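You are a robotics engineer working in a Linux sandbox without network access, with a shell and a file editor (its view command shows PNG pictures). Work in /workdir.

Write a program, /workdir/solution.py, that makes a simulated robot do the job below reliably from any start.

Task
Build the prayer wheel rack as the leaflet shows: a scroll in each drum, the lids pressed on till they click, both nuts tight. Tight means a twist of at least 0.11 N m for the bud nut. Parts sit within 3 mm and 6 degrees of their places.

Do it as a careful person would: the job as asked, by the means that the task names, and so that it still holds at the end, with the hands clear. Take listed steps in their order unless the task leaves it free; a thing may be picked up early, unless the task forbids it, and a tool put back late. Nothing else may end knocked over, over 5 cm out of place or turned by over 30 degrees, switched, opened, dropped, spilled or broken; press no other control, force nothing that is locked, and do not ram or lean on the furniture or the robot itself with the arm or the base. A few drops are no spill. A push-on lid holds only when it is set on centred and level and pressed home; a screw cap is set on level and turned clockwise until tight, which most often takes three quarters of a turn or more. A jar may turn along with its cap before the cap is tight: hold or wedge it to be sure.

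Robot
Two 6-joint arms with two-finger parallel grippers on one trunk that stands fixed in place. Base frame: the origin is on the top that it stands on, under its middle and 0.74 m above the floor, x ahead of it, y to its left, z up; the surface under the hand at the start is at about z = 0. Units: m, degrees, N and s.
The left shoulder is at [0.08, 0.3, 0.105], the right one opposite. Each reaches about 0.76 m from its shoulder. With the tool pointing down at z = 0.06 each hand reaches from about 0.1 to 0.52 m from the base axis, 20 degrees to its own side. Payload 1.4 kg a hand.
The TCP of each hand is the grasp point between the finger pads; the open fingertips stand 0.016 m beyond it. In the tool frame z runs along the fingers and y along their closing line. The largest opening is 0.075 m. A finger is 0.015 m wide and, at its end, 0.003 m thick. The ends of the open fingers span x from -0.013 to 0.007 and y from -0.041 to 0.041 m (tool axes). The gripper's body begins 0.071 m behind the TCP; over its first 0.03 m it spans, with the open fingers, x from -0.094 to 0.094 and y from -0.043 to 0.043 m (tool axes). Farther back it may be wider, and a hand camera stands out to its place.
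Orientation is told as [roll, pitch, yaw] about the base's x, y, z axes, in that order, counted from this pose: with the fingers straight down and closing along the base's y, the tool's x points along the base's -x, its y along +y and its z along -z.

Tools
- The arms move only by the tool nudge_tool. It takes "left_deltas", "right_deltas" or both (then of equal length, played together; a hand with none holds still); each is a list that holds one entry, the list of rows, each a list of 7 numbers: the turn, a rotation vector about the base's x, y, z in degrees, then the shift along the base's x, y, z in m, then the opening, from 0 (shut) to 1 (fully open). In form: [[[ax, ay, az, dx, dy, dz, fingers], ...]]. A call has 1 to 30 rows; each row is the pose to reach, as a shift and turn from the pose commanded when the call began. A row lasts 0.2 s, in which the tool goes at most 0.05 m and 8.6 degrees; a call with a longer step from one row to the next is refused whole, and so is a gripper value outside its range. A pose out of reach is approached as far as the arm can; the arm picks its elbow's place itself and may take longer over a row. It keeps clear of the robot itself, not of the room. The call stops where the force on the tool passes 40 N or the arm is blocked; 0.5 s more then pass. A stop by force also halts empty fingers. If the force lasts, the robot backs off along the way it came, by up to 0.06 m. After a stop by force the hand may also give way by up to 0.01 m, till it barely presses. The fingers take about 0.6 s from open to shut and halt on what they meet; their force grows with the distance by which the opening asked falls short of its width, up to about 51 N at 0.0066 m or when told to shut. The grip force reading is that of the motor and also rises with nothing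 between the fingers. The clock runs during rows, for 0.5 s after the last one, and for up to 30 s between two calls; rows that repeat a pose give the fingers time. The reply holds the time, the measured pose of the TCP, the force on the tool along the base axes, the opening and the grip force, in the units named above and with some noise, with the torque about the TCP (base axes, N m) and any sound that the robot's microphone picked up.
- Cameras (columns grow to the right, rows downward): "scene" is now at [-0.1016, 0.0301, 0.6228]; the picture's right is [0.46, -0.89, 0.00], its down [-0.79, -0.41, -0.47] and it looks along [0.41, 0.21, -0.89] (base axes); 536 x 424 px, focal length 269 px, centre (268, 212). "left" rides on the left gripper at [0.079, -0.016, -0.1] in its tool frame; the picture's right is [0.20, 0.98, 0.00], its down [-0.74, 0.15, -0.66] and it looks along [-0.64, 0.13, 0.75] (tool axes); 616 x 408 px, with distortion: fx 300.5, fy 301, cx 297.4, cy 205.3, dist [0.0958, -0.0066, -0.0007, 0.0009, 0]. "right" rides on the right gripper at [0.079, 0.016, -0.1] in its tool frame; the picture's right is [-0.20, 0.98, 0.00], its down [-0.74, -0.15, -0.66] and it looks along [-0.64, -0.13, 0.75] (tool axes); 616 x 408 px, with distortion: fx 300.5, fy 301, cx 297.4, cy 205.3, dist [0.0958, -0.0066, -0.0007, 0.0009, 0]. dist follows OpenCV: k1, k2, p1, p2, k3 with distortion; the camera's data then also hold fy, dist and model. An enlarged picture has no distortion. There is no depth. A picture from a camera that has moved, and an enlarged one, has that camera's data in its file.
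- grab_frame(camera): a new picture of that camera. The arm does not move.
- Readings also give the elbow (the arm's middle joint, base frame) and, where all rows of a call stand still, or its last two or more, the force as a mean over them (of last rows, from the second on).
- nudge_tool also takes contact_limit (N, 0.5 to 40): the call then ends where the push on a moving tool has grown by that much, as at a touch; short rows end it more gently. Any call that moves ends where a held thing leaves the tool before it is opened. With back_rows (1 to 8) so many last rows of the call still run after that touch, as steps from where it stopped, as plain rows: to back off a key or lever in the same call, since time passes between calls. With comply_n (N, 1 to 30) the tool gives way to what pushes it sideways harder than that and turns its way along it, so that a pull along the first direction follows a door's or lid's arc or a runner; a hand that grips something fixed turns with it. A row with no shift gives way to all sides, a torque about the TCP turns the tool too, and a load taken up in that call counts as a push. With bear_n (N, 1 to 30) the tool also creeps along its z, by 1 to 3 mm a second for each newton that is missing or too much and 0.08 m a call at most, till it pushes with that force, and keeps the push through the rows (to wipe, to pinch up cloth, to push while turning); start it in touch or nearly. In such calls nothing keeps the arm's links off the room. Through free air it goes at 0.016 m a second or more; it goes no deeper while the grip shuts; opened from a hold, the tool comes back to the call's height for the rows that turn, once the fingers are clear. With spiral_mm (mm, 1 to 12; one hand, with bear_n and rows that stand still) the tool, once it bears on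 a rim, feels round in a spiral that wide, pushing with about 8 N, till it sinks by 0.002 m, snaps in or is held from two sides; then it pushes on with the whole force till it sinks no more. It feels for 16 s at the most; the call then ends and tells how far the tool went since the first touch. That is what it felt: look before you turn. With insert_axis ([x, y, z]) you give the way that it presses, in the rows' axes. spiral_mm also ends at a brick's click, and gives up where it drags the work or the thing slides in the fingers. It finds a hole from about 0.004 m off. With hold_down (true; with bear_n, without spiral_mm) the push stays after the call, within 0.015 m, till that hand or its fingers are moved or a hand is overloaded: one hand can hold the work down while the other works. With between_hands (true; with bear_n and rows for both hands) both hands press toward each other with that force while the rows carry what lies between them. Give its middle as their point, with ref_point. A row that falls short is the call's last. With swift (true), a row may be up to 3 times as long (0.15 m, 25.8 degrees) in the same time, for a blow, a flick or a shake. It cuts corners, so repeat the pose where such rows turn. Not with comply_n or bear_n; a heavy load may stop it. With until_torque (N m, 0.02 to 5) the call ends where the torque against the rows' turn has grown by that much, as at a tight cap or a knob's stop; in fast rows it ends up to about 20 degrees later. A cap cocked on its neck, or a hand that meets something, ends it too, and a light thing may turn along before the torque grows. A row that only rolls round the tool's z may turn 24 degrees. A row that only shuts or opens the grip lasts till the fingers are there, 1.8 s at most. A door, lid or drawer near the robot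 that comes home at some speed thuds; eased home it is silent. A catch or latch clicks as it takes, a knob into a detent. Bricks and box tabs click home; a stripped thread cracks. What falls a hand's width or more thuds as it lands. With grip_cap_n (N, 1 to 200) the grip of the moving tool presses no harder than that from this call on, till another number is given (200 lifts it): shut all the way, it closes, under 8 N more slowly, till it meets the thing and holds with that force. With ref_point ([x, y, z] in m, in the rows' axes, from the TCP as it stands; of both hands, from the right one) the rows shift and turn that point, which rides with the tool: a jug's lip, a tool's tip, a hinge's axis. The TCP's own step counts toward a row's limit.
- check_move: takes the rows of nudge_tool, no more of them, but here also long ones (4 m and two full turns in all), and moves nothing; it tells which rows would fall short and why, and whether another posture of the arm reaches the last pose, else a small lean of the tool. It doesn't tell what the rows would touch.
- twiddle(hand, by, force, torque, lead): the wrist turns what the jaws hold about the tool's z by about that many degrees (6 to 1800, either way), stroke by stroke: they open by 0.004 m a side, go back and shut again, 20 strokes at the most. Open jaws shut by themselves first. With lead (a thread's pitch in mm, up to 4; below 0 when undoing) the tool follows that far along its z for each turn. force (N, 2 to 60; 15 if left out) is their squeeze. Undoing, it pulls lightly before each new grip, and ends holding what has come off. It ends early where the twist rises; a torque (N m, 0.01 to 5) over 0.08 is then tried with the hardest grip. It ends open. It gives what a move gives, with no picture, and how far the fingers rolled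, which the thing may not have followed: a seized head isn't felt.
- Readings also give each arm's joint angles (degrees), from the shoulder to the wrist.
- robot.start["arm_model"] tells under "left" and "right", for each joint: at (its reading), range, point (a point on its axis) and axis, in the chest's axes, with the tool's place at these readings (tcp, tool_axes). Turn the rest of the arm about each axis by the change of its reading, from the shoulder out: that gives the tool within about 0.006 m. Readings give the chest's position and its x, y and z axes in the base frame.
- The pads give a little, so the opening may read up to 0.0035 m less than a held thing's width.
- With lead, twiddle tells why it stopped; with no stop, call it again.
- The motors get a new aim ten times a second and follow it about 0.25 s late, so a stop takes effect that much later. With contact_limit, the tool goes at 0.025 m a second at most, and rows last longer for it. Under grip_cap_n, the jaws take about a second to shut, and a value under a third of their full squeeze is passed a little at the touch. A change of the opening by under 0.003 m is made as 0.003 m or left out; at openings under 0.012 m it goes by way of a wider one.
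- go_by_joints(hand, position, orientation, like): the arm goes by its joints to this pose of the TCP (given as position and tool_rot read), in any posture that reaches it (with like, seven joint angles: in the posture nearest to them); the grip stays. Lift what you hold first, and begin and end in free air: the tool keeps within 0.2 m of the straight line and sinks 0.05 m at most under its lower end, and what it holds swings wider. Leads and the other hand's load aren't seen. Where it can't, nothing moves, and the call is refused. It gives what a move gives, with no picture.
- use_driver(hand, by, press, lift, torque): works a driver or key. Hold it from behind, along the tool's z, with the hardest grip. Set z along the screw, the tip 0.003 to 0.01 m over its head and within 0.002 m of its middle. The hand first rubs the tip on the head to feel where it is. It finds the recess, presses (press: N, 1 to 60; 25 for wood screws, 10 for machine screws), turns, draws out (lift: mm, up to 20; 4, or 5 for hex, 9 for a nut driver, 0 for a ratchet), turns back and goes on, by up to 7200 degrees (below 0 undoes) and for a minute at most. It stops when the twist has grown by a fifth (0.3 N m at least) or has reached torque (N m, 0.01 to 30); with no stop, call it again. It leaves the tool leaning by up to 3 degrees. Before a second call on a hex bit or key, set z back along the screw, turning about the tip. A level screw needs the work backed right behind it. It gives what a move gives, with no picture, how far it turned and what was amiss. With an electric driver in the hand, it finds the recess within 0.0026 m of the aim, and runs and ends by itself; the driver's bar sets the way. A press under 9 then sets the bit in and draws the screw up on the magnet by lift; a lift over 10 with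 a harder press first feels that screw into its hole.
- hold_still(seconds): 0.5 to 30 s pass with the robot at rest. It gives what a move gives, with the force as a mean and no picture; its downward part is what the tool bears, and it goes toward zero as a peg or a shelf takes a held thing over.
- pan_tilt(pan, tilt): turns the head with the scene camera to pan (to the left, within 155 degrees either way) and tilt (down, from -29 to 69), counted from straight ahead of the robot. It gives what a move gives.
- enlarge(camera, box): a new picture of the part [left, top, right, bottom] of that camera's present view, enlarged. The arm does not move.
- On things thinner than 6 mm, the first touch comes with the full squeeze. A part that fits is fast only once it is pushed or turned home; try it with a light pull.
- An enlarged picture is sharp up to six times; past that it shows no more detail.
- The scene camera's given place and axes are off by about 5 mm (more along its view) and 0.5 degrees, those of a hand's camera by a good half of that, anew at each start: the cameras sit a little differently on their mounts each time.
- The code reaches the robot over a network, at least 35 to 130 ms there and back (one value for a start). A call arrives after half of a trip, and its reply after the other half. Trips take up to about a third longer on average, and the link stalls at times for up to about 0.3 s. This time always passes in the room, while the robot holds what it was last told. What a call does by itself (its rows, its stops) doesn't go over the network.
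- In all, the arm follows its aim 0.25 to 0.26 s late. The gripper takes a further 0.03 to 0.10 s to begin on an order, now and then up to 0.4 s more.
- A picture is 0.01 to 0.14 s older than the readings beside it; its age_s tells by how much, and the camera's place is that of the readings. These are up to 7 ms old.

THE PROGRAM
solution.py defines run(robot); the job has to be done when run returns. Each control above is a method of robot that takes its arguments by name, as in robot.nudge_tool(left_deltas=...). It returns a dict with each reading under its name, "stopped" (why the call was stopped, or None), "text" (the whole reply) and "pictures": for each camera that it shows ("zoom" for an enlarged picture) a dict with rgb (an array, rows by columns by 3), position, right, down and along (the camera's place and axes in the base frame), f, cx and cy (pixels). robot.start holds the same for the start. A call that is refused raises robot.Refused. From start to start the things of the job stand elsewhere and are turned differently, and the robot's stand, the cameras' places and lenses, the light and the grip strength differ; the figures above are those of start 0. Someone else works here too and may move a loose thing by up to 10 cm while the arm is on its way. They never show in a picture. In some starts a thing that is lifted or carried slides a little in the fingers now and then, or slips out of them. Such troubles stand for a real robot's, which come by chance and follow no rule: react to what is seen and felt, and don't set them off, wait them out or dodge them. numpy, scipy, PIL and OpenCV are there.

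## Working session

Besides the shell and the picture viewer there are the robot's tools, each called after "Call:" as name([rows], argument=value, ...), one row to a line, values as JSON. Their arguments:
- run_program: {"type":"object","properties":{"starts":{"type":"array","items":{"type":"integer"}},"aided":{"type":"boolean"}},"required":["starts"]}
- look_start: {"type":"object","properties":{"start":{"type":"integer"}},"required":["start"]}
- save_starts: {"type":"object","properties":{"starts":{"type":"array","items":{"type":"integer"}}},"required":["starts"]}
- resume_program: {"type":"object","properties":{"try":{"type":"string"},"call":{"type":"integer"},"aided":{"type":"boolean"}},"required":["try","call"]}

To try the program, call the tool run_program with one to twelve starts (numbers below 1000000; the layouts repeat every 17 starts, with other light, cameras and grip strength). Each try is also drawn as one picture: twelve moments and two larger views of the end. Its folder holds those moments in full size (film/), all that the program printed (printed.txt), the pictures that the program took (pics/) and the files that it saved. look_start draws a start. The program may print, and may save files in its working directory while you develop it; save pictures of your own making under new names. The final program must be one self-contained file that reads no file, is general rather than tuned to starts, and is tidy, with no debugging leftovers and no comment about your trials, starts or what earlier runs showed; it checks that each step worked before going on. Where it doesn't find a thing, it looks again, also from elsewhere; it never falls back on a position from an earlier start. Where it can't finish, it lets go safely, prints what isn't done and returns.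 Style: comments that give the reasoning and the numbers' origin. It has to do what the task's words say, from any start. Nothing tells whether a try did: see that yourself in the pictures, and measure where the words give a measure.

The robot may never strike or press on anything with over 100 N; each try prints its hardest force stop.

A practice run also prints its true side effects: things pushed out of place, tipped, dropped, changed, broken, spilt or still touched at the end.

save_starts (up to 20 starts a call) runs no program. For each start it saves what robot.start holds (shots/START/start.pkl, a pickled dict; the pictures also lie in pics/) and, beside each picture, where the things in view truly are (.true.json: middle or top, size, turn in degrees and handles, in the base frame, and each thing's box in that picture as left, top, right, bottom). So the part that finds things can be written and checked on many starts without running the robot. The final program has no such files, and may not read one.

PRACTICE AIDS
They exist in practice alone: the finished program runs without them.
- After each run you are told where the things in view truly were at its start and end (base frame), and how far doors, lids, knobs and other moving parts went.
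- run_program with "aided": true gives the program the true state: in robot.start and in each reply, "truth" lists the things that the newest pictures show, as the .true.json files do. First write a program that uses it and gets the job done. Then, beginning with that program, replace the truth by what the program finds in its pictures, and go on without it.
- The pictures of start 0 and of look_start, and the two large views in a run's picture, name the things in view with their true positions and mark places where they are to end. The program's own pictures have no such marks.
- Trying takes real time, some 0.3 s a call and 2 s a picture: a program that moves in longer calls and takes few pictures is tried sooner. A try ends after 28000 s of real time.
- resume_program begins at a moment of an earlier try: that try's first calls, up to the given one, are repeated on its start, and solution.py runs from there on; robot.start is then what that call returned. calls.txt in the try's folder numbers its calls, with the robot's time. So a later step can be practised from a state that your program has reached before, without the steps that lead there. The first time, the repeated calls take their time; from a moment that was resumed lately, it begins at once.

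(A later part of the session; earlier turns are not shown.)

```bash
cd /workdir; cat src/e_world.py
```

```text
# ---------------------------------------------------------------------------------------------
# Looking: finding the things, keeping track of them, and mapping what else stands on the table
# ---------------------------------------------------------------------------------------------

CELL = 0.01
GRID = np.stack([*np.meshgrid(np.arange(-0.35, 0.95, CELL), np.arange(-1.1, 1.1, CELL), indexing="ij"),
                 np.zeros((130, 220))], -1)
ROUND = ("bush", "nut", "scroll", "lid", "drum")
# How far a thing may have moved since it was last seen; the smaller doubts are tried first.
ON_TABLE = (on_table(0.3), on_table(4, 1.5), on_table(40, 10))
IN_HAND = (spread((0.15, 0.3, 0.1), 0.15), spread((1.5, 6, 1), (4, 1, 4)), spread((3, 20, 2), (10, 1.5, 10)))


def from_bases(P):
    """Distance on the table to the nearer arm's base."""
    return np.hypot(P[..., 0] - 0.06, np.abs(P[..., 1]) - 0.3)


def disc(radius):
    return cv2.getStructuringElement(cv2.MORPH_ELLIPSE, (2 * int(radius) + 1,) * 2)


def silhouette(view, shapes, T):
    mask = np.zeros(view.size[::-1], np.uint8)
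    for shape in shapes:
        points = apply(T, shape.outline(inv(T)[:3, 3])[0])
        points = points[points[:, 2] > 0.02]
        if len(points) > 2:
            uv = np.clip(view.project(points), -3000, 3000)
            cv2.fillConvexPoly(mask, cv2.convexHull(np.round(uv).astype(np.int32)), 1)
    return mask


class Rig:
    """The robot with what is known about it and about the table."""

    def __init__(self, robot):
        self.robot, self.belief = robot, Belief()
        self.arms = [Arm(self, hand) for hand in SIDE]
        self.head_mount = self.belief.add(spread(0.5, (5, 5, 8)))
        self.pan = None
        self.stand, self.things = None, []
        self.bare, self.covered, self.searched = np.zeros((3,) + GRID.shape[:2], bool)
        self.map_clutter()

    def call(self, name, **arguments):
        reply = getattr(self.robot, name)(**arguments)
        count_call(name, reply)  #DEV
        for arm in self.arms if "left_position" in reply else ():
            arm.take(reply)
        return reply

    def loose(self, name=None):
        return [t for t in self.things if t.kind and not t.carrier and name in (None, t.name)]

    def seated(self, name):
        return [t for t in self.things if t.name == name and t.carrier is self.stand]

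    def missing(self, name):
        return len(KINDS[name].places) > sum(t.name == name for t in self.things)

    def picture(self, arm=None, box=None):
        """A view from that arm's camera (or the scene camera). It holds until the robot moves."""
        name = arm.hand if arm else "scene"
        view = View(self.call("enlarge", camera=name, box=box)["pictures"]["zoom"] if box else
                    self.call("grab_frame", camera=name)["pictures"][name])
        view.arm, x = arm, lambda: self.belief.x
        if arm:
            view.slots = np.r_[arm.slots(), arm.mount]
            view.camera = lambda: arm.pose() @ arm.lens @ step(x()[arm.mount])
        else:
            view.slots, view.camera = self.head_mount, lambda: view.told @ step(x()[self.head_mount])
        balls = [FIXED_BALLS] + [a.balls() if a is not arm else link_balls(a.hand, a.true(a.q))[:6] for a in self.arms]
        balls = carried(inv(view.camera()), np.vstack(balls))
        for (u, v), (_, _, depth, radius) in zip(view.project(balls[:, :3]), balls):
            if depth > 1.5 * radius and abs(u) + abs(v) < 5000:
                cv2.circle(view.blocked, (int(u), int(v)), int(view.f[0] * radius / depth), 1.0, -1)
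        return view

    def closer(self, view, point, size):
        """The view enlarged to that far round a point, or the view itself where that gains little."""
        p = apply(inv(view.camera()), point)
        half = np.maximum(view.f[1] * size * norm(p) / p[2] ** 2 / view.size[1], 1 / 12) * view.size
        if p[2] < 0.05 or half[0] > 0.3 * view.size[0]:
            return view
        middle = np.clip(view.project(p), half + 1, view.size - half - 1)
        return self.picture(view.arm, [int(v) for v in np.r_[middle - half, middle + half]])

    def screens(self, view, T, size, but=None):
        """What may hide something of that size at T before the camera."""
        to_camera, found = inv(view.camera()), []
        for thing in self.things:
            pose = to_camera @ thing.pose()
            apart = norm(unit(pose[:3, 3]) - unit(T[:3, 3]))
            if thing is not but and apart < 1.2 * (size / norm(T[:3, 3]) + thing.size / norm(pose[:3, 3])):
                found.append((pose, thing.shapes))
        if view.arm:
            found.append((to_camera @ view.arm.pose(), finger_shapes(view.arm.width)))
        return found

    def measure(self, view, shapes, pose, slots, others, doubt=0.0):
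        """Fit shapes to a view near where they are expected. Returns what Belief.learn takes, or None."""
        prior, J, cov = self.belief.predict(pose, slots)
        cov = cov + doubt

        def merit(found):
            d = gap(prior, found[0])
            return found[2] * min(found[3] / 40, 1) - 0.002 * d @ inv(cov) @ d

        best = fit(view, shapes, prior, prior, cov, others)
        blur = np.sqrt(np.trace(cov[3:, 3:])) * view.f[0] / norm(prior[:3, 3])  # in pixels
        for seed in range(int(np.clip(blur / 2.5, best[2] < 0.7, 4))):  # one search alone can go astray
            start = search(view, shapes, prior, 2 * cov, others, seed)
            best = max(best, fit(view, shapes, start, prior, cov, others), key=merit)
        T, after, share, count = best
        d = gap(prior, T)
        good = share > 0.5 and count >= 20 and d @ inv(cov) @ d < 36
        show_fit(view, shapes, prior, T, others, cov, after, share, count, good)  #DEV
        return (pose, J, cov, T, after) if good else None

    def observe(self, view, thing, *doubts):
        """Find a thing in a view, allowing in turn for its having shifted by each of the doubts."""
        def pose():
            return inv(view.camera()) @ thing.pose()

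        others = self.screens(view, pose(), thing.size, thing)
        for doubt in doubts or (0.0,):
            found = self.measure(view, thing.shapes, pose, np.r_[view.slots, thing.slots()], others, doubt)
            if found:
                self.belief.loosen(thing.slot, doubt)
                self.belief.learn(*found)
                return True
        return False

    def in_sight(self, view, thing):
        """Whether most of a thing's outline should show in a view."""
        T = inv(view.camera()) @ thing.pose()
        P, N, _ = outline(thing.shapes, T, self.screens(view, T, thing.size, thing))
        return T[2, 3] > 0.05 and in_pixels(view, T, P, N)[3].sum() > 0.6 * len(outline(thing.shapes, T)[0])

    def observe_fingers(self, view):
        """The fingers in their own camera's picture tell how the camera sits on the hand."""
        arm = view.arm
        found = self.measure(view, finger_shapes(arm.width), lambda: inv(view.camera()) @ arm.pose(), arm.mount, ())
        if found:
            self.belief.learn(*found)

    def explained(self, view, margin=3 * MM):
        """The pixels taken up by the robot and by the things already known, with a margin."""
        to_camera, mask = inv(view.camera()), view.blocked > 0
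        for thing in self.things + [view.arm] * bool(view.arm):
            T = to_camera @ thing.pose()
            if T[2, 3] > 0.03:
                shapes = finger_shapes(thing.width) if thing is view.arm else thing.shapes
                mask |= cv2.dilate(silhouette(view, shapes, T), disc(1.5 + view.f[0] * margin / T[2, 3])) > 0
        return mask

    def likeness(self, view, shapes, pose, cov):
        """How well a model, searched for near a pose, matches: its score (0 if it doesn't) and pose."""
        camera = view.camera()
        prior = inv(camera) @ pose
        others = self.screens(view, prior, 0.16 if shapes[0].colour == "red" else 0.06)
        T, _, share, count = fit(view, shapes, search(view, shapes, prior, cov, others, count=240), prior, cov, others)
        body = silhouette(view, [s for s in shapes if s.colour != "steel"], T)
        rim = cv2.dilate(body, disc(2 + view.f[0] * 4 * MM / T[2, 3])) > cv2.dilate(body, disc(1))
        body, rim = (body > 0) & view.fresh, rim & view.fresh
        if share < 0.45 or count < 0.55 * len(outline(shapes, T)[0]) or not body.any() or not rim.any():
            return 0, None
        material = view.maps[shapes[0].colour]
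        fill, spill, wood = material[body].mean(), material[rim].mean(), view.maps["wood"][rim].mean()
        log("  like", [k for k in SHAPES if SHAPES[k] is shapes], (camera @ T)[:3, 3], "share %.2f fill %.2f spill %.2f wood %.2f" % (share, fill, spill, wood))  #DEV
        # A part is filled with its material and has table round it; the leaflet's drawings have paper.
        return (share + fill - 2 * spill if fill > 0.55 and spill < 0.35 and wood > 0.3 else 0), camera @ T

    def adopt(self, view, name, pose):
        flat = shift(*pose[:2, 3]) @ turn(2, heading(pose[:3, 0]))
        thing = Thing(self.belief, name, flat, on_table(15, 0.1 if name in ROUND else 3))
        if self.observe(view, thing):
            self.things.append(thing)
            self.stand = thing if name == "stand" else self.stand
            log("found", name, thing.pose()[:3, 3], heading(thing.pose()[:3, 0]))  #DEV
            return True
        return False

    def find_lacquered(self, view, name):
        """Look for the stand or the rail: the red as seen from above is matched with a rectangle."""
        base = SHAPES[name][0]
        uv = view.project(apply(inv(view.camera()), GRID.reshape(-1, 3) + 1.5 * base.half[2] * UP))
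        shown = view.inside(uv) & (sample((~self.explained(view)).astype(np.float32), uv) > 0.5)
        red = ((2 * sample(view.maps["red"], uv) - 1) * shown).reshape(GRID.shape[:2]).astype(np.float32)
        offsets, yaws, scores = np.mgrid[-20:21, -20:21].transpose(1, 2, 0) * CELL, np.arange(0, 180, 4), []
        for yaw in yaws:
            beyond = (np.abs(offsets @ turn(2, yaw)[:2, :2]) - base.half[:2]).max(-1)
            inner, band = ramp(beyond, CELL / 2, -CELL / 2), (beyond > CELL) & (beyond < 3 * CELL)
            scores.append(cv2.filter2D(red, -1, inner / inner.sum() - 0.5 * band / band.sum()))
        scores = np.array(scores) * (from_bases(GRID) < 0.8)
        for _ in range(3):
            k, i, j = np.unravel_index(scores.argmax(), scores.shape)
            if scores[k, i, j] < 0.4:
                break
            close = self.closer(view, GRID[i, j] + 0.03 * UP, 0.2)
            close.fresh = ~self.explained(close)
            score, pose = self.likeness(close, SHAPES[name], shift(*GRID[i, j]) @ turn(2, yaws[k]),
                                        spread((0.7, 0.7, 4), (25, 15, 6)))
            if score and self.adopt(close, name, pose):
                return
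            scores[:, norm(GRID - GRID[i, j], axis=-1) < 0.06] = 0

    def scan(self, view):
        """Bring the list of things in line with a view: drop what has gone, add what is new."""
        to_camera = inv(view.camera())
        for part in self.loose():
            T = to_camera @ part.pose()
            P = outline(part.shapes, T, self.screens(view, T, part.size, part))[0]
            points = apply(T, 0.6 * P + 0.2 * part.kind.height * UP)
            uv = view.project(points)
            uv = uv[view.shows(uv) & (points[:, 2] > 0.05)]
            if len(uv) > 0.7 * len(outline(part.shapes, T)[0]):
                slack = disc(view.f[0] * 6 * MM / T[2, 3])
                if sample(cv2.dilate(view.maps[part.shapes[0].colour], slack), uv).mean() < 0.25:
                    log("gone", part.name, part.pose()[:3, 3])  #DEV
                    self.things.remove(part)
        for name in ("stand", "rail"):
            if not any(t.name == name for t in self.things) and (self.stand or name == "stand"):
                self.find_lacquered(view, name)
        tried = []
        while True:
            brass = ((view.maps["copper"] > 0.3) & ~self.explained(view)).astype(np.uint8)
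            _, _, stats, middles = cv2.connectedComponentsWithStats(brass)
            for area, middle in sorted(zip(stats[1:, 4], map(tuple, middles[1:])), reverse=True):
                point = view.on_level(view.camera(), np.array(middle), 0.012)
                if point is None or from_bases(point) > 0.85 or any(norm(point - p) < 0.012 for p in tried):
                    continue
                # A bush, the smallest part, shows some 300 square mm; the largest about ten times that.
                if 80 < area * (apply(to_camera, point)[2] / view.f[0] / MM) ** 2 < 12000 and area >= 3:
                    tried.append(point)
                    if self.identify(self.closer(view, point, 0.06), point):
                        break
            else:
                return

    def identify(self, view, point):
        """Try each kind of round part at a spot of brass colour, and adopt the best that matches."""
        view.fresh, eye, matches = ~self.explained(view, MM), view.camera()[:3, 3], []
        for name in ROUND:
            centre = eye + (point - eye) * (eye[2] - KINDS[name].height / 2) / (eye[2] - point[2])
            matches.append((*self.likeness(view, SHAPES[name], shift(*centre[:2]),
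                                           spread((0.7, 0.7, 0.1), (10, 10, 2))), name))
        score, pose, name = max(matches, key=lambda match: match[0])
        return score > 1.0 and self.adopt(view, name, pose)

    def note_table(self, view):
        """Note where a view shows bare table, and where something that isn't of the job covers it."""
        points = apply(inv(view.camera()), GRID)
        uv = view.project(points)
        near = cv2.dilate(self.explained(view, 8 * MM).astype(np.uint8), disc(0.03 * view.f[0]))
        shown = view.inside(uv) & (points[..., 2] > 0.05)
        wood = sample(view.maps["wood"], uv) > 0.5
        self.bare |= shown & wood
        self.searched |= shown & wood
        self.covered |= shown & ~wood & (sample(near, uv) == 0)
        self.map_clutter()

    def map_clutter(self):
        """Signed distance to the nearest patch that was never seen bare (jars, leaflet, walls)."""
        clutter = cv2.morphologyEx((self.covered & ~self.bare).astype(np.uint8), cv2.MORPH_OPEN, disc(1))
        clutter = cv2.morphologyEx(clutter, cv2.MORPH_CLOSE, disc(2))
        outside, inside = (np.minimum(cv2.distanceTransform(m, cv2.DIST_L2, 5), 50) for m in (1 - clutter, clutter))
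        self.clutter = (outside - inside) * CELL - CELL

    def from_clutter(self, P):
        """Clearance of points from the clutter. Its height isn't seen: it is taken to be a jar's at
        the edge, and to rise steeply behind that, as the leaflet does."""
        d = sample(self.clutter, (P[..., 1::-1] - GRID[0, 0, 1::-1]) / CELL)
        return np.maximum(d, P[..., 2] - np.clip(0.115 - 3 * (d + 0.03), 0.115, 0.3))

    def overview(self, pan):
        """The scene camera's view at that pan, tilted so as to take in 0.1 to 1 m from the post."""
        if pan != self.pan:
            self.call("pan_tilt", pan=pan, tilt=58)
            self.pan = pan
        return self.picture()

    def survey(self):
        for pan in (60, 0, -60)[::1 if self.pan == 60 else -1]:
            view = self.overview(pan)
            if self.stand and self.in_sight(view, self.stand):
                # Seen from several pans, the stand also shows how the camera sits on the head.
                self.observe(self.closer(view, apply(self.stand.pose(), 0.04 * UP), 0.2), self.stand, *ON_TABLE)
            self.scan(view)
            if self.stand:
                self.note_table(view)
```

```bash
cd /workdir; cat src/f_plan.py
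```

```text
# ---------------------------------------------------------------------------------------------
# Planning: which arm takes a part at which angle, and by which way it gets there
# ---------------------------------------------------------------------------------------------

YAWS = np.arange(0, 360, 12)
TILTS = (-36, -24, -12, 0, 10, 20, 30, 40, 48, 55)
DROPS = np.array([0, 4, 8, 12, 16, 20, 24, 28, 33, 40]) * MM
RELAY = 3.0  # what it costs to set a part down on the way, on the scale of the other costs


def apart(A, B):
    """For each set of balls in A, its least clearance from the balls B."""
    d = norm(A[..., :, None, :3] - B[..., None, :, :3], axis=-1) - A[..., :, None, 3] - B[..., None, :, 3]
    return d.min((-1, -2))


def room(rig, arm, Q, width, load=None, skip=None):
    """For each posture, the least clearance of arm, hand and load (balls in tool axes) from all else."""
    if not len(Q):
        return np.zeros(0)
    true = arm.true(Q)
    tool, limbs = forward(arm.hand, true), link_balls(arm.hand, true)
    balls = hand_balls(arm.hand, width)
    balls = balls if load is None else np.vstack([balls, load])
    hand = carried(tool, balls)
    both = np.concatenate([hand, limbs[:, 6:]], 1)
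    P, r = both[..., :3], both[..., 3]
    d = np.minimum(rig.from_clutter(P), P[..., 2] + 0.012 * (r < 3.5 * MM)) - r  # tips may skim the table
    solids = [(t.pose(), t.shapes, t.size) for t in rig.things if t is not skip and t.carrier is not arm]
    for pose, shapes, size in solids + [(np.eye(4), FOOT_PLATES, 0.42)]:
        near = norm(P - pose[:3, 3], axis=-1) - r < size + 0.05
        near &= P[..., 2] - r < pose[2, 3] + (0.06 if shapes is FOOT_PLATES else 0.18)
        local = apply(inv(pose), P[near])
        d[near] = np.minimum(d[near], np.min([s.distance(local) for s in shapes], 0) - r[near])
    other = next(a for a in rig.arms if a is not arm).balls()
    other = np.vstack([other[:13], other[13::10] + [0, 0, 0, 0.02], FIXED_BALLS])
    other = other[norm(other[:, None, :3] - tool[:, :3, 3], axis=-1).min(1) < 0.35]
    least = np.minimum(d.min(1), apart(hand[:, ::2], limbs[:, :5]))
    return np.minimum(least, apart(both, other)) if len(other) else least


def lifted(arm, T, height):
    """Poses that far above T. Where the wrist can't keep the orientation up there, it leans outward."""
    out = shift(z=height) @ T
    about = turn(2, heading(T[..., :3, 3] - base_of(arm.hand)))
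    for lean in (4, 8, 14, 22, 32):
        short = room_in_joints(arm.posture(out)) < 3
        if not short.any():
            break
        leaning = about @ turn(1, -lean) @ inv(about) @ T
        leaning[..., :3, 3] = out[..., :3, 3]
        out = np.where(short[..., None, None], leaning, out)
    return out


def grasp(kind, tilt, along=0.0):
    """The tool's pose in an upright part's axes. The tips' lowest corner is at the kind's height."""
    R = pointing(0, tilt)
    lowest = apply(R, np.array([[FINGER[0][1], 0, FINGER[0][0]], [FINGER[0][2], 0, FINGER[0][0]]]) * MM)[:, 2].min()
    pad = apply(R, kind.pad)
    return shift(along - pad[0], 0, kind.low - lowest) @ R


def grasps(kind):
    """The ways to hold a kind of part, each with a cost: 20 degrees of tilt set the pads plumb."""
    alongs = (0, -0.03, 0.03) if kind.name == "rail" else (0,)
    return [(grasp(kind, tilt, along), ((tilt - 18) / 35) ** 2 + 30 * abs(along))
            for tilt in TILTS for along in alongs]


def headings(kind):
    return turn(2, (0, 180) if kind.name == "rail" else YAWS)


def open_width(kind):
    return min(kind.width + 0.022, OPEN)


def posture_cost(Q):
    """Far from the joints' limits and with a straight wrist is best; infinite where out of reach."""
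    margin = room_in_joints(Q)
    cost = 2 * np.exp(-np.maximum(margin, 0) / 5) + (Q[..., 4] / 50) ** 2 + (Q[..., 5] / 130) ** 2
    return np.where(margin > 2, cost, np.inf)


def tightness(clearance):
    return np.where(clearance > 0, 3 * np.exp(-np.maximum(clearance, 0) / 0.005), np.inf)


def table_costs(rig, arm, kind, poses, skip=None, load=None):
    """What it costs to come down to each of these tool poses on the table with open fingers."""
    flat = poses.reshape(-1, 4, 4)
    Q = arm.posture(flat)
    cost = posture_cost(Q)
    fine = np.flatnonzero(np.isfinite(cost))
    top = arm.posture(lifted(arm, flat[fine], 0.06))
    fine, top = fine[room_in_joints(top) > 2], top[room_in_joints(top) > 2]
    total = np.full(len(flat), np.inf)
    total[fine] = cost[fine] + tightness(np.minimum(room(rig, arm, Q[fine], open_width(kind), load, skip),
                                                    room(rig, arm, top, open_width(kind), load, skip)))
    return total.reshape(poses.shape[:-2])


def seat_costs(rig, arm, kind, poses):
    """For tool poses that hold a part on its seat: the cost, and how far above the seat the hand has
    to let go. Only bush, drum and scroll may slide the rest of the way."""
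    flat, rise = poses.reshape(-1, 4, 4), kind.tip - kind.seat
    cost = posture_cost(arm.posture(shift(z=rise + 0.008) @ flat))
    total, drop = np.full(len(flat), np.inf), np.zeros(len(flat))
    for height in DROPS if kind.name in ("bush", "drum", "scroll") else DROPS[:1]:
        fine = np.flatnonzero(cost + 60 * height < total)
        Q = arm.posture(shift(z=height) @ flat[fine])
        fine, Q = fine[room_in_joints(Q) > 2], Q[room_in_joints(Q) > 2]
        here = cost[fine] + 60 * height + 0.5 * tightness(room(rig, arm, Q, kind.width + 0.007) - MM)
        drop[fine[here < total[fine]]] = height
        total[fine] = np.minimum(total[fine], here)
    return total.reshape(poses.shape[:-2]), drop.reshape(poses.shape[:-2])


def free_spots(rig, part):
    """Poses on bare table between the arms where a part can be set down to be taken anew."""
    known = np.array([t.pose()[:2, 3] for t in rig.things] + [base_of(hand)[:2] for hand in SIDE], np.float32)
    hull, outline_balls, found = cv2.convexHull(known), part_balls(part.name), []
    bare = cv2.erode(cv2.morphologyEx(rig.bare.astype(np.uint8), cv2.MORPH_CLOSE, disc(4)), disc(3))
    yaws = range(0, 180, 30) if part.name == "rail" else (0,)
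    for x, y, yaw in itertools.product(np.arange(0.12, 0.44, 0.03), np.arange(-0.24, 0.25, 0.03), yaws):
        T = shift(x, y) @ turn(2, yaw)
        P = apply(T, outline_balls[:, :3])
        if cv2.pointPolygonTest(hull, (x, y), True) > -0.05 and sample(bare, (P[:, 1::-1] - GRID[0, 0, 1::-1]) / CELL).all():
            found.append((T, P))
    P = np.array([P for _, P in found]).reshape(len(found), -1, 3)
    gaps = [s.distance(apply(inv(t.pose()), P)).min(1) for t in rig.things if t is not part for s in t.shapes[:1]]
    gaps += [s.distance(P).min(1) for s in FOOT_PLATES] + [rig.from_clutter(P).min(1)]
    score = np.minimum(np.min(gaps, 0), 0.06) - 0.1 * np.array([abs(T[1, 3]) + abs(T[0, 3] - 0.25) for T, _ in found])
    spots = []
    for i in np.argsort(-score):
        if np.min(gaps, 0)[i] > 0.02 and all(norm(found[i][0] - T) > 0.07 for T in spots) and len(spots) < 8:
            spots.append(found[i][0])
    return spots


def seat_of(rig, kind, place):
    return rig.stand.pose() @ shift(place * MM, 0, kind.seat)


def choose(rig, parts, places):
    """Which of these parts goes on next, and how: (part, place, arm, hold, facing, spot). The tool's
    pose in the part's axes is facing @ hold; spot is where to hand it on, if one hold won't do."""
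    kind = parts[0].kind
    holds, liking = map(np.array, zip(*grasps(kind)))

    def on_table_at(pose, part):  # by arm, hold and facing
        return np.array([table_costs(rig, arm, kind, pose @ headings(kind) @ holds[:, None], part) for arm in rig.arms])

    takes = [on_table_at(part.pose(), part) + liking[:, None] for part in parts]
    gives = [np.array([seat_costs(rig, arm, kind, seat_of(rig, kind, place) @ headings(kind) @ holds[:, None])[0].min(1)
                       for arm in rig.arms]) for place in places]
    direct = np.array([[(take + give[..., None]).min() for give in gives] for take in takes])
    relayed = np.array([[take.min() + (give + liking).min() + RELAY for give in gives] for take in takes])
    costs = np.minimum(np.minimum(direct, relayed), 99)
    count = min(costs.shape)
    pairs = min((list(zip(p, s)) for p in itertools.combinations(range(len(parts)), count)
                 for s in itertools.permutations(range(len(places)), count)), key=lambda pairs: sum(costs[p] for p in pairs))
    i, j = min(pairs, key=lambda pair: costs[pair])
    options = [(takes[i] + gives[j][..., None], None)]
    for spot in free_spots(rig, parts[i]) if relayed[i, j] < direct[i, j] else ():
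        there = on_table_at(spot, parts[i]).min(2)
        options.append((takes[i] + there[..., None] + (there + liking + gives[j]).min() + RELAY, spot))
    total, spot = min(options, key=lambda option: option[0].min())
    a, g, h = np.unravel_index(total.argmin(), total.shape)
    log("PLAN", kind.name, parts[i].pose()[:3, 3], places[j], rig.arms[a].hand, "grasp", g, "facing", h, "cost %.2f take %.2f give %.2f" % (total.min(), takes[i].min(), gives[j].min()), None if spot is None else spot[:2, 3])  #DEV
    if not np.isfinite(total.min()):
        raise Setback(f"no arm can take the {kind.name} to its place")
    return parts[i], places[j], rig.arms[a], holds[g], headings(kind)[h], spot


def choose_stroke(rig, nut):
    """The arm, the hold and the clockwise run of facings with which to turn a nut on its stud."""
    yaws, options = -np.arange(0, 360, 6), []
    for arm, (hold, liking) in itertools.product(rig.arms, grasps(nut.kind)):
        Q = arm.posture(nut.pose() @ turn(2, yaws) @ hold)
        cost = posture_cost(Q) + liking
        fine = np.isfinite(cost)
        cost[fine] += tightness(room(rig, arm, Q[fine], open_width(nut.kind), skip=nut))
        for count in (21, 17, 13, 9, 5):
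            mean = np.mean([np.roll(cost, -k) for k in range(count)], 0)
            options.append((mean.min() + 25 / count, arm, hold, yaws[mean.argmin()] + yaws[:count]))
    cost, *choice = min(options, key=lambda option: option[0])
    log("STROKE", choice[0].hand, "cost %.2f" % cost, choice[2][[0, -1]], "tilt %.0f" % np.degrees(np.arccos(-choice[1][2, 2])))  #DEV
    if not np.isfinite(cost):
        raise Setback("no arm can turn the nut")
    return choice


def tucked(arm, base):
    """A posture drawn in toward the arm's base, the fingertips well above the stand and the jars."""
    place = shift(*base_of(arm.hand)[:2]) @ turn(2, base) @ shift(0.23, 0, 0.21)
    return inverse(arm.hand, place @ pointing(0, 22))


def travel(rig, arm, goal):
    """Go to a posture by the way that best combines shortness and clearance."""
    arm.regain_track()
    load = carried(arm.load.local(), part_balls(arm.load.name)) if arm.load else None
    escapes = []
    for q in (arm.q, goal):
        T = forward(arm.hand, arm.true(q))
        high, home = arm.posture(lifted(arm, T, max(0.19 - T[2, 3], 0.02))), tucked(arm, q[0])
        escapes.append([[], [home]] + [[high], [high, home]] * bool(room_in_joints(high) > 2))
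    ways = [out + back[::-1] + [goal] for out in escapes[0] for back in escapes[1]]
    paths = [arm.spaced(way, 0.025, 10, arm.q) for way in ways]
    clear = np.split(room(rig, arm, np.vstack(paths), max(arm.width, arm.opening * OPEN), load),
                     np.cumsum([len(path) for path in paths])[:-1])
    costs = [0.04 * len(c) + np.exp(-np.maximum(c, -0.03) / 0.012).sum() + 30 * (c.min() < 0) for c in clear]
    best = int(np.argmin(costs))
    log("travel", arm.hand, "way", best, "of", len(ways), "rows", len(paths[best]), "room %.3f" % clear[best].min(), goal)  #DEV
    if clear[best].min() < min(room(rig, arm, arm.q[None], arm.width, load)[0], 0) - 0.004:
        raise Setback(f"no clear way for the {arm.hand} arm")
    arm.swing(ways[best])


def park(rig, arm, outward=60):
    goal = tucked(arm, outward * SIDE[arm.hand])
    if np.abs(arm.q - goal).max() > 3:
        travel(rig, arm, goal)


def outlooks(rig, arm, point, distances, margin):
    """Postures from which the hand's camera sees a point above the fingers in its picture."""
    aims = [apply(arm.lens, d * unit(np.array([0, -0.3, 1]))) for d in distances]
    poses = np.array([shift(*point) @ pointing(YAWS, tilt) @ shift(*-aim)
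                      for tilt in range(-30, 50, 10) for aim in aims]).reshape(-1, 4, 4)
    Q = arm.posture(poses)
    Q = Q[(room_in_joints(Q) > 5) & (np.abs(Q[:, 4]) < 45) & (np.abs(Q[:, 0]) < 110)]
    clear = room(rig, arm, Q, OPEN)
    return Q[clear > np.clip(0.75 * clear.max(initial=0), 0.02, margin)]
```

```bash
cd /workdir; cat src/g_skills.py src/h_job.py dev/hooks.py; cat lg res dev/x_res.py
```

```text
# ---------------------------------------------------------------------------------------------
# Handling. Every move near a part ends with a picture and is corrected from it.
# ---------------------------------------------------------------------------------------------

def examine(rig, view, thing, *doubts):
    """Find a thing in a view. A small part's distance shows only in its size, so it is enlarged."""
    if not rig.observe(view, thing, *doubts):
        return False
    if thing.name in ROUND:
        middle = apply(thing.pose(), thing.kind.height / 2 * UP)
        rig.observe(rig.closer(view, middle, 0.042 if thing.name == "drum" else 0.03), thing)
    return True


def look(rig, arm, thing=None):
    """Find the arm's load, and a thing on the table, in one picture of the hand's camera."""
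    view = rig.picture(arm)
    if arm.load and not examine(rig, view, arm.load, *IN_HAND):
        raise Setback(f"the {arm.load.name} isn't seen in the fingers")
    if thing and not examine(rig, view, thing, *ON_TABLE):
        raise Setback(f"the {thing.name} isn't seen where it was")
    return view


def align(rig, arm, thing, goal, point, degrees, mm):
    """Look and correct till the tool is at goal() within these limits, judged at one of its points."""
    for attempt in range(6):
        look(rig, arm, thing)
        off = norm(miss(arm.pose(), goal(), point) / np.sqrt(np.diag(spread(degrees, mm))))
        log("align", thing.name, attempt, "off %.2f" % off, miss(arm.pose(), goal(), point) * np.r_[[57.3] * 3, [1000] * 3])  #DEV
        if off < 1 + 0.2 * attempt:
            return
        arm.settle(goal())
    raise Setback(f"the {arm.hand} hand doesn't come to rest at the {thing.name}")


def check_grip(arm, kind):
    """The pads give by up to 3.5 mm; outside of that the fingers hold something else, or nothing."""
    if not -4.5 * MM < arm.width - kind.width < 2 * MM:
        raise Setback(f"the fingers read {arm.width / MM:.1f} mm on a {kind.name}")


def reach_for(rig, arm, part, goal):
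    """Bring the open fingers round a part; goal(height) is the tool's pose that far above the hold."""
    kind, planned = part.kind, part.pose()
    arm.opening = open_width(kind) / OPEN
    travel(rig, arm, arm.posture(lifted(arm, goal(), 0.06)))
    look(rig, arm, part)
    if norm((part.pose() - planned)[:3, 3]) > 0.015:
        raise Setback(f"the {kind.name} isn't where the grasp was planned")
    above = kind.height - kind.low + 0.008  # the fingertips just clear the part's top
    arm.line(goal(above))
    align(rig, arm, part, lambda: goal(above), kind.pad, 3, (4, 4, 5))
    arm.line(goal(), 0.008)
    align(rig, arm, part, goal, kind.pad, 2, (2.2, 2.2, 2))


def take(rig, arm, part, hold, facing):
    kind = part.kind
    reach_for(rig, arm, part, lambda height=0.0: shift(z=height) @ part.pose() @ facing @ hold)
    # The pads centre the part and square it to themselves; its other offsets stay as they were.
    offset = gap(inv(hold), inv(arm.pose()) @ part.pose() @ facing) * [0, 1, 0, 1, 0, 1]
    arm.set_fingers(0, kind.grip)
    log("grip", kind.name, arm.width)  #DEV
    check_grip(arm, kind)
    part.put(arm, inv(hold) @ step(offset), spread((0.7, 2, 0.5), (1.2, 0.5, 1.2)))
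    arm.load = part
    arm.line(lifted(arm, arm.pose(), 0.06), 0.015)
    check_grip(arm, kind)
    look(rig, arm)
    log("held", kind.name, gap(inv(hold), part.local()) * np.r_[[57.3] * 3, [1000] * 3])  #DEV


def let_go(arm, carrier, pose, cov):
    """Open a little and note where the load now is."""
    part, arm.load = arm.load, None
    arm.set_fingers(part.kind.width + 0.007)
    part.put(carrier, pose, cov)


def set_down(rig, arm, spots):
    """Stand the load on the handiest of these free spots of the table."""
    part = arm.load
    poses = np.reshape([spot @ headings(part.kind) for spot in spots], (-1, 4, 4))
    costs = table_costs(rig, arm, part.kind, shift(z=2 * MM) @ poses @ inv(part.local()))
    if not np.isfinite(costs).any():
        raise Setback(f"the {part.name} can't be set down as it is held")

    def goal(height):
        return shift(z=height) @ poses[costs.argmin()] @ inv(part.local())

    travel(rig, arm, arm.posture(lifted(arm, goal(0), 0.06)))
    check_grip(arm, part.kind)
    view = look(rig, arm)
    for landmark in rig.loose() + [rig.stand]:  # they tell how high the hand truly is here
        if rig.in_sight(view, landmark):
            rig.observe(view, landmark)
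    arm.line(goal(0.012))
    arm.line(goal(-3 * MM), 0.005, learn=0)
    pose = part.pose()
    let_go(arm, None, shift(*pose[:2, 3]) @ turn(2, heading(pose[:3, 0])), on_table(2, 1))
    arm.line(lifted(arm, arm.pose(), 0.06), 0.015, learn=0)
    look(rig, arm, part)


def thread(rig, arm, place, facing):
    """Bring the load's hole over the tip of its spindle or stud, and a little way down on it."""
    part, kind = arm.load, arm.load.kind
    rise = kind.tip - kind.seat

    def goal(height, offset=np.eye(4)):
        return shift(z=height) @ seat_of(rig, kind, place) @ facing @ offset @ inv(part.local())

    planned = rig.stand.pose()
    travel(rig, arm, arm.posture(lifted(arm, goal(rise + 0.008), 0.016)))
    check_grip(arm, kind)
    look(rig, arm, rig.stand)
    if norm((rig.stand.pose() - planned)[:3, 3]) > 0.015:
        raise Setback("the stand isn't where the way was planned")
    # A hole catches the pointed tip within 2.4 mm or more. The camera looks along the part's x and
    # is least sure of that, so after a miss the aim is shifted that way first.
    for x, y in ((0, 0), (2, 0), (-2, 0), (0, 2), (0, -2)):
        offset = shift(x * MM, y * MM)
        arm.settle(goal(rise + 0.005, offset))
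        align(rig, arm, rig.stand, lambda: goal(rise + 0.005, offset), part.local()[:3, 3],
              (1.5, 1.5, 0.4) if kind.name == "rail" else (1.5, 1.5, 10), (0.9, 0.9, 3))
        truth_error(rig, arm, part); checkpoint(rig, "hover " + kind.name)  #DEV
        depth = max(rise - 0.009, 0)
        arm.line(goal(depth, offset), 0.004, learn=0)
        check_grip(arm, kind)
        rig.belief.loosen(rig.stand.slot, on_table(0.5, 0.2))
        look(rig, arm, rig.stand)
        error = gap(seat_of(rig, kind, place) @ shift(z=rise) @ facing, part.pose())
        log("threaded", kind.name, x, y, error * np.r_[[57.3] * 3, [1000] * 3]); truth_error(rig, arm, part)  #DEV
        if norm(error[3:5]) < 3 * MM and error[5] < -3.5 * MM:
            return
        arm.line(goal(rise + 0.008, offset), learn=0)
        look(rig, arm, rig.stand)
    raise Setback(f"the {kind.name} didn't go onto the tip")


def height_left(rig, part, place):
    """How far above its seat a part is."""
    return (part.pose() - seat_of(rig, part.kind, place))[2, 3]


def put_on(rig, arm, places):
    """Put the load on the handiest of these places of the stand, and see that it lies there."""
    part, kind = arm.load, arm.load.kind
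    poses = np.array([seat_of(rig, kind, place) @ headings(kind) for place in places]) @ inv(part.local())
    costs, drops = seat_costs(rig, arm, kind, poses)
    if not np.isfinite(costs.min()):
        raise Setback(f"the {kind.name} can't be put on as it is held")
    i, j = np.unravel_index(costs.argmin(), costs.shape)
    place, facing, drop = places[i], headings(kind)[j], drops[i, j]
    log("put_on", kind.name, place, "facing", j, "drop", drop, "cost %.2f" % costs.min())  #DEV
    thread(rig, arm, place, facing)
    # From here on the spindle guides the part, and knows better than the camera where it belongs.
    arm.line(shift(z=drop - height_left(rig, part, place)) @ arm.pose(), 0.01, learn=0)
    checkpoint(rig, "lowered " + kind.name)  #DEV
    if kind.name == "lid":
        press_home(rig, arm, place)
    let_go(arm, rig.stand, shift(place * MM, 0, kind.seat) @ facing, spread((0.5, 0.5, 0.1), (0.4, 0.4, 1)))
    part.place, part.fast = place, kind.name != "nut"
    rig.belief.loosen(rig.stand.slot, on_table(0.7, 0.3))
    view = rig.picture(arm)
    rig.observe(view, rig.stand)
    seen = examine(rig, view, part, 0.0, spread((2, 2, 0.1), (1, 1, 10)))
    log("SEATED", kind.name, place, seen, part.local()[:3, 3] / MM); truth_error(rig, arm, part)  #DEV
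    arm.line(lifted(arm, arm.pose(), max(kind.tip - kind.seat - drop, kind.height) - kind.low + 0.025), 0.015, learn=0)


def press_home(rig, arm, place):
    """Press the lid down, harder and harder, till it clicks."""
    part, rest = arm.load, arm.command
    knob = apply(part.local(), 0.02 * UP)
    for force in (8, 16, 23, 29):
        reply = arm.send([rest + arm.bearing(knob, force)] * 3)
        log("press", force, reply[arm.hand + "_ft_force"], "left", height_left(rig, part, place), [k for k in reply if not k.startswith(("left", "right"))])  #DEV
        if "click" in reply["text"]:
            break
    arm.send([rest] * 2)
    look(rig, arm, rig.stand)
    log("pressed", height_left(rig, part, place)); truth_error(rig, arm, part)  #DEV


def tighten(rig, nut):
    """Screw a nut down stroke by stroke, turning the tilted hand about the stud, till it is tight."""
    arm, hold, arc = choose_stroke(rig, nut)
    kind = nut.kind

    def goal(height=0.0, yaw=arc[0]):
        return shift(z=height) @ nut.pose() @ turn(2, yaw) @ hold

    park(rig, next(other for other in rig.arms if other is not arm))
    reach_for(rig, arm, nut, goal)
    for stroke in range(12):
        checkpoint(rig, "stroke")  #DEV
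        arm.set_fingers(0, 14)
        check_grip(arm, kind)
        start = heading((inv(nut.pose()) @ arm.pose() @ inv(hold))[:3, 0])  #DEV
        reply = arm.follow(arm.posture(goal(-3 * MM, arc)), learn=0, until_torque=0.16)
        yaw = heading((inv(nut.pose()) @ arm.pose() @ inv(hold))[:3, 0])
        log("stroke", stroke, "from %.1f to %.1f" % (start, yaw), reply["stopped"], reply[arm.hand + "_torque"], reply[arm.hand + "_ft_force"], arm.width); truth_error(rig, arm, nut, True)  #DEV
        arm.set_fingers(kind.width + 0.014)
        arm.regain_track()
        if reply["stopped"]:
            break
        look(rig, arm, rig.stand)
        arm.follow(arm.posture(goal(0, arc[::-1])))
        look(rig, arm, rig.stand)
        align(rig, arm, nut, goal, kind.pad, 2, (1.5, 1.5, 2))
    nut.fast = True
    arm.line(lifted(arm, arm.pose(), 0.05), 0.015, learn=0)


# ---------------------------------------------------------------------------------------------
# The job
# ---------------------------------------------------------------------------------------------

PATIENCE = 3  # setbacks in a row after which the job is given up


def glance(rig, arm, posture):
    travel(rig, arm, posture)
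    view = rig.picture(arm)
    for thing in [rig.stand] + rig.loose():
        if rig.in_sight(view, thing) and norm((thing.pose() - view.camera())[:3, 3]) < 0.6:
            rig.observe(view, thing)
    rig.scan(view)
    rig.note_table(view)


def explore(rig, names):
    """As long as parts are missing, look with the hands' cameras where the table wasn't seen."""
    # Most of what looks like clutter is clutter, but a part may stand hidden behind it.
    worth = (from_bases(GRID) < 0.78) * (from_bases(GRID) > 0.07) * (GRID[..., 0] > 0.03) * (0.15 + (rig.clutter > 0))
    for thing in rig.things:
        worth[thing.shapes[0].distance(apply(inv(thing.pose()), GRID)) < 0.015] = 0
    for _ in range(8):
        if not any(map(rig.missing, names)):
            return
        unseen = cv2.GaussianBlur(worth * ~rig.searched, (0, 0), 3)
        point = GRID[np.unravel_index(unseen.argmax(), unseen.shape)]
        worth[norm(GRID - point, axis=-1) < 0.09] = 0
        log("explore", point, unseen.max(), [n for n in names if rig.missing(n)])  #DEV
        for arm in rig.arms[::1 if point[1] > 0 else -1]:
            Q = outlooks(rig, arm, point, (0.28, 0.36, 0.46, 0.58), 0.04)
            if len(Q) and not arm.load:
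                cameras = forward(arm.hand, Q)[:, :3, 3] - point  # the steeper the view, the less is hidden
                glance(rig, arm, Q[np.argmax(unit(cameras)[:, 2] - 0.3 * posture_cost(Q))])
                park(rig, arm)
                break


def prepare(rig):
    """Draw the arms in, find the things, and learn each arm's errors by looking at the stand."""
    for arm in rig.arms:
        rig.observe_fingers(rig.picture(arm))
        start = arm.pose()
        arm.swing([arm.posture(lifted(arm, shift(*-0.08 * (start[:3, 3] - base_of(arm.hand))) @ start, 0.05)),
                   tucked(arm, arm.q[0]), tucked(arm, 60 * SIDE[arm.hand])])
    rig.survey()
    if not rig.stand:
        raise Setback("the stand wasn't found")
    for arm in rig.arms:
        visited = []
        for margin in (0.07, 0.05, 0.04):
            Q = outlooks(rig, arm, apply(rig.stand.pose(), 0.05 * UP), (0.26, 0.33, 0.42, 0.52), margin)
            novelty = np.min([norm(Q - q, axis=1) for q in visited], 0) if visited else -norm(Q - tucked(arm, 0), axis=1)
            visited.append(Q[np.argmax(np.minimum(novelty, 70) - 0.1 * norm(Q - arm.q, axis=1))])
            travel(rig, arm, visited[-1])
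            view = rig.picture(arm)
            rig.observe(view, rig.stand)
            report(rig, arm)  #DEV
        if any(map(rig.missing, KINDS)):  # with the arm over here, what it hid comes into view
            view = rig.overview(60 * SIDE[arm.hand])
            rig.scan(view)
            rig.note_table(view)
        park(rig, arm)
    explore(rig, KINDS)


def open_places(rig, kind):
    return [place for place in kind.places if not any(t.place == place and t.fast for t in rig.seated(kind.name))]


def advance(rig, kind, setbacks):
    """Do the next thing that brings a part of this kind nearer to being fast in its place."""
    places = open_places(rig, kind)
    holder = next((arm for arm in rig.arms if arm.load), None)
    unfinished = [part for part in rig.seated(kind.name) if not part.fast]
    if holder and setbacks % 2:
        put_on(rig, holder, places)
    elif holder:  # a second try didn't help, so the part is taken anew
        set_down(rig, holder, free_spots(rig, holder.load))
    elif unfinished and kind.name == "nut":
        tighten(rig, unfinished[0])
    elif not unfinished and not rig.loose(kind.name):
        raise Setback(f"no {kind.name} is to be found")
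    else:
        part, place, arm, hold, facing, spot = choose(rig, unfinished or rig.loose(kind.name), places)
        park(rig, next(other for other in rig.arms if other is not arm))
        take(rig, arm, part, hold, facing)
        if spot is None:
            put_on(rig, arm, [place])
        else:
            set_down(rig, arm, [spot])


def back_off(rig, arm):
    """Lift a hand clear of whatever it was at, empty unless it still has its load."""
    if arm.load:
        try:
            check_grip(arm, arm.load.kind)
            look(rig, arm)
        except Setback:
            rig.things.remove(arm.load)
            arm.load = None
    if not arm.load and arm.opening == 0:
        arm.set_fingers(arm.width + 0.012)
    low = carried(arm.pose(), hand_balls(arm.hand, arm.width))[:, 2].min()
    low = min(low, arm.load.pose()[2, 3]) if arm.load else low
    if low < 0.15:
        arm.line(lifted(arm, arm.pose(), 0.16 - low), 0.015, learn=0)
    park(rig, arm)


def recover(rig, kind):
    """Clear the hands out of the way and look at everything again."""
    for arm in rig.arms:
        back_off(rig, arm)
    rig.searched[:] = False
    rig.survey()
    explore(rig, [kind.name])


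def build(rig):
    for kind in KINDS.values():
        setbacks, troubled = 0, False
        while open_places(rig, kind):
            left = len(open_places(rig, kind))
            try:
                if troubled:
                    recover(rig, kind)
                checkpoint(rig, kind.name)  #DEV
                advance(rig, kind, setbacks)
                setbacks, troubled = setbacks * (len(open_places(rig, kind)) == left), False
            except Setback as trouble:
                log("SETBACK", trouble)  #DEV
                setbacks, troubled = setbacks + 1, True
                if setbacks > PATIENCE:
                    raise


def run(robot):
    rig = Rig(robot)
    prepare(rig)
    report(rig)  #DEV
    build(rig)
    for arm in rig.arms:
        park(rig, arm)
import pickle as _pk, os as _os, time as _time
np.set_printoptions(linewidth=250,precision=3,suppress=True)
class DEV: keep=True; f=None; calls=0; clock=0; truth=[]; n=0; pic=0; t0=_time.time(); quiet=False; rig=None; ft=[]; cmds=[]
def log(*a):
    if DEV.quiet: return
    if DEV.f is None: DEV.f=open('log.txt','w')
    print('%4d %6.1f'%(DEV.calls,DEV.clock),*[np.array2string(x,precision=4 if np.abs(x).max()<1 and x.shape==(3,) else 2,separator=' ',max_line_width=300) if isinstance(x,np.ndarray) and x.size else x for x in a],file=DEV.f,flush=True)
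def count_call(name,reply):
    DEV.calls+=1; DEV.clock=reply.get('clock',DEV.clock)
    if reply.get('truth'): DEV.truth=reply['truth']
    t=reply['text']
    if name=='nudge_tool' and DEV.rig:
        for a in DEV.rig.arms: DEV.ft.append((DEV.calls,a.hand,reply[a.hand+'_joint angles'],reply.get(a.hand+'_mean force'),reply[a.hand+'_ft_force'],reply[a.hand+'_torque'],a.load is not None))
    if reply.get('stopped') or name not in('nudge_tool','grab_frame','enlarge','pan_tilt') or 'sound' in t.lower() or 'hear' in t.lower() or 'microphone' in t.lower(): log('TEXT',name,' | '.join(l for l in t.split('\n') if not l.startswith(('left_','right_','chest','clock','head pan')))[:700])
NAMES={'stand':'wheel stand','bush':'bearing bush','drum':'wheel drum','scroll':'paper scroll','lid':'drum lid','rail':'top rail','nut':'bud nut'}
def report(rig,arm=None):
    x=rig.belief.x
    if arm: s=x[arm.slot]; log("calib",arm.hand,"zero",s[:6],"sag",s[6:10],"offset",s[10:13]*1000,"play",s[13:19],"drift",s[19:]*1000); return
    for t in rig.things: log('thing',t.name,t.pose()[:3,3],round(float(heading(t.pose()[:3,0])),1),type(t.carrier).__name__)
    im=np.dstack([rig.bare*120,rig.bare*120,rig.covered*120+(rig.clutter<0)*130]).astype(np.uint8)
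    for t in rig.things: cv2.circle(im,tuple(int(v) for v in (t.pose()[1::-1,3]-GRID[0,0,1::-1])/CELL),2,(0,255,0),-1)
    cv2.imwrite('map.png',cv2.resize(im[::-1,::-1],None,fx=3,fy=3,interpolation=0))
def show_fit(view,shapes,prior,T,others,cov,after,share,count,good):
    name=([k for k in SHAPES if SHAPES[k] is shapes]+['fingers'])[0]; d=gap(prior,T)
    log('fit',name,view.arm.hand if view.arm else 'scene','OK' if good else 'BAD','share %.2f n %d maha %.1f'%(share,count,d@inv(cov)@d),'d',d*np.r_[[57.3]*3,[1000]*3],'sd',np.sqrt(np.diag(after))[3:]*1000,'f %d swell %.2f'%(view.f[0],fit.last['swell']))
    if name=='fingers' and good or DEV.quiet: return
    if not hasattr(view,'im'): view.im=cv2.resize(cv2.cvtColor(view.picture['rgb'],cv2.COLOR_RGB2BGR),None,fx=1.5,fy=1.5,interpolation=cv2.INTER_CUBIC); view.no=DEV.calls; cv2.putText(view.im,str(view.no),(5,20),0,0.7,(255,255,0),2)
    P,M,C=outline(shapes,T,others); uv,n,g,ok=in_pixels(view,T,P,M)
    for p in uv[ok]: cv2.circle(view.im,tuple(int(x) for x in np.round(((p+.5)*1.5-.5)*8)),6,(0,255,0) if good else (255,0,255),-1,cv2.LINE_AA,3)
    _os.makedirs('fits',exist_ok=True); cv2.imwrite('fits/%04d.jpg'%view.no,view.im)
    if view.arm:
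        DEV.n+=1; pic=dict(view.picture); pic['rgb']=cv2.imencode('.png',pic['rgb'])[1] if not good or DEV.keep else None
        if pic['rgb'] is not None: _pk.dump((pic,name,prior,T,cov,[(p,([k for k in SHAPES if SHAPES[k] is s]+[view.arm.width])[0]) for p,s in others],share,good),open('fits/%04d_%s_%d.pkl'%(view.no,name,DEV.n),'wb'))

def dump_rig(rig):
    th=rig.things; ref=lambda c: None if c is None else ('arm',rig.arms.index(c)) if isinstance(c,Arm) else ('thing',th.index(c))
    skip=('rig','belief','robot','arms','things','stand','shapes','kind','carrier','load')
    own=lambda o:{k:v for k,v in vars(o).items() if k not in skip}
    return dict(calls=DEV.calls,rig=own(rig),belief=vars(rig.belief),stand=ref(rig.stand),arms=[(own(a),ref(a.load)) for a in rig.arms],things=[(own(t),ref(t.carrier)) for t in th])
def load_rig(robot,d):
    rig=Rig.__new__(Rig); vars(rig).update(d['rig']); rig.robot=robot; rig.belief=Belief(); vars(rig.belief).update(d['belief'])
    rig.arms=[Arm.__new__(Arm) for _ in d['arms']]; rig.things=[Thing.__new__(Thing) for _ in d['things']]
    get=lambda r: None if r is None else (rig.arms if r[0]=='arm' else rig.things)[r[1]]
    for a,(v,l) in zip(rig.arms,d['arms']): vars(a).update(v); a.rig=rig; a.belief=rig.belief; a.load=get(l)
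    for t,(v,c) in zip(rig.things,d['things']): vars(t).update(v); t.belief=rig.belief; t.shapes=SHAPES[t.name]; t.kind=KINDS.get(t.name); t.carrier=get(c)
    rig.stand=get(d['stand']); DEV.calls=d['calls']; DEV.rig=rig; return rig
def checkpoint(rig,tag):
    DEV.rig=rig
    if DEV.quiet: return
    _os.makedirs('ck',exist_ok=True); import gzip
    with gzip.open('ck/%d.pkl.gz'%DEV.calls,'wb',compresslevel=1) as f: _pk.dump(dump_rig(rig),f)
    log('CHECKPOINT',tag,'real %.0f'%(_time.time()-DEV.t0)); _pk.dump((DEV.ft,DEV.cmds),open('ft.pkl','wb'))
def resume(robot,path):
    import gzip
    return load_rig(robot,_pk.load(gzip.open('/workdir/runs/'+path)))
def truth_error(rig,arm,part,more=False):
    T=[t for t in DEV.truth if t['name']==NAMES[part.name]]; S=[t for t in DEV.truth if t['name']=='wheel stand']
    if not T or not S: return
    c=apply(part.pose(),part.kind.height/2*UP); t=min(T,key=lambda t:norm(t['centre']-c))
    e=(c-apply(rig.stand.pose(),0.06585*UP))-(np.array(t['centre'])-S[0]['centre'])
    cam=(arm.pose()@arm.lens)[:3,3]; v=unit(c-cam); l=unit(np.cross(UP,v)); u=np.cross(v,l)
    log('ERR',part.name,'view %.1f lat %.1f up %.1f dist %.0f | z %.1f'%(e@v/MM,e@l/MM,e@u/MM,norm(c-cam)/MM,e[2]/MM),'true',np.array(t['centre'])/MM,{k:v for k,v in t.items() if k not in('name','centre','size','box')} if more else '','stand',S[0]['centre'],S[0].get('turn',''))
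#!/bin/bash
# lg RUN [from] [to] [extra exclude]
awk -v a=${2:-0} -v b=${3:-99999} '$1>=a && $1<=b' /workdir/runs/$1*/log.txt | grep -v "like\|fit fingers\|scene OK\|found\| thing \|travel\|calib${4:+\|$4}" | sed 's/  */ /g; s/\[ /[/g' | cut -c1-${W:-170}
#!/bin/bash
sed "s/RUN/$1/; s/CALL/$2/" /workdir/dev/${3:-x_res.py} > /workdir/dev/x_tmp.py; cd /workdir; python build.py x_tmp.py
def run(robot):
    rig=resume(robot,'RUN/ck/CALL.pkl.gz')
    build(rig)
    for arm in rig.arms: park(rig,arm)
```

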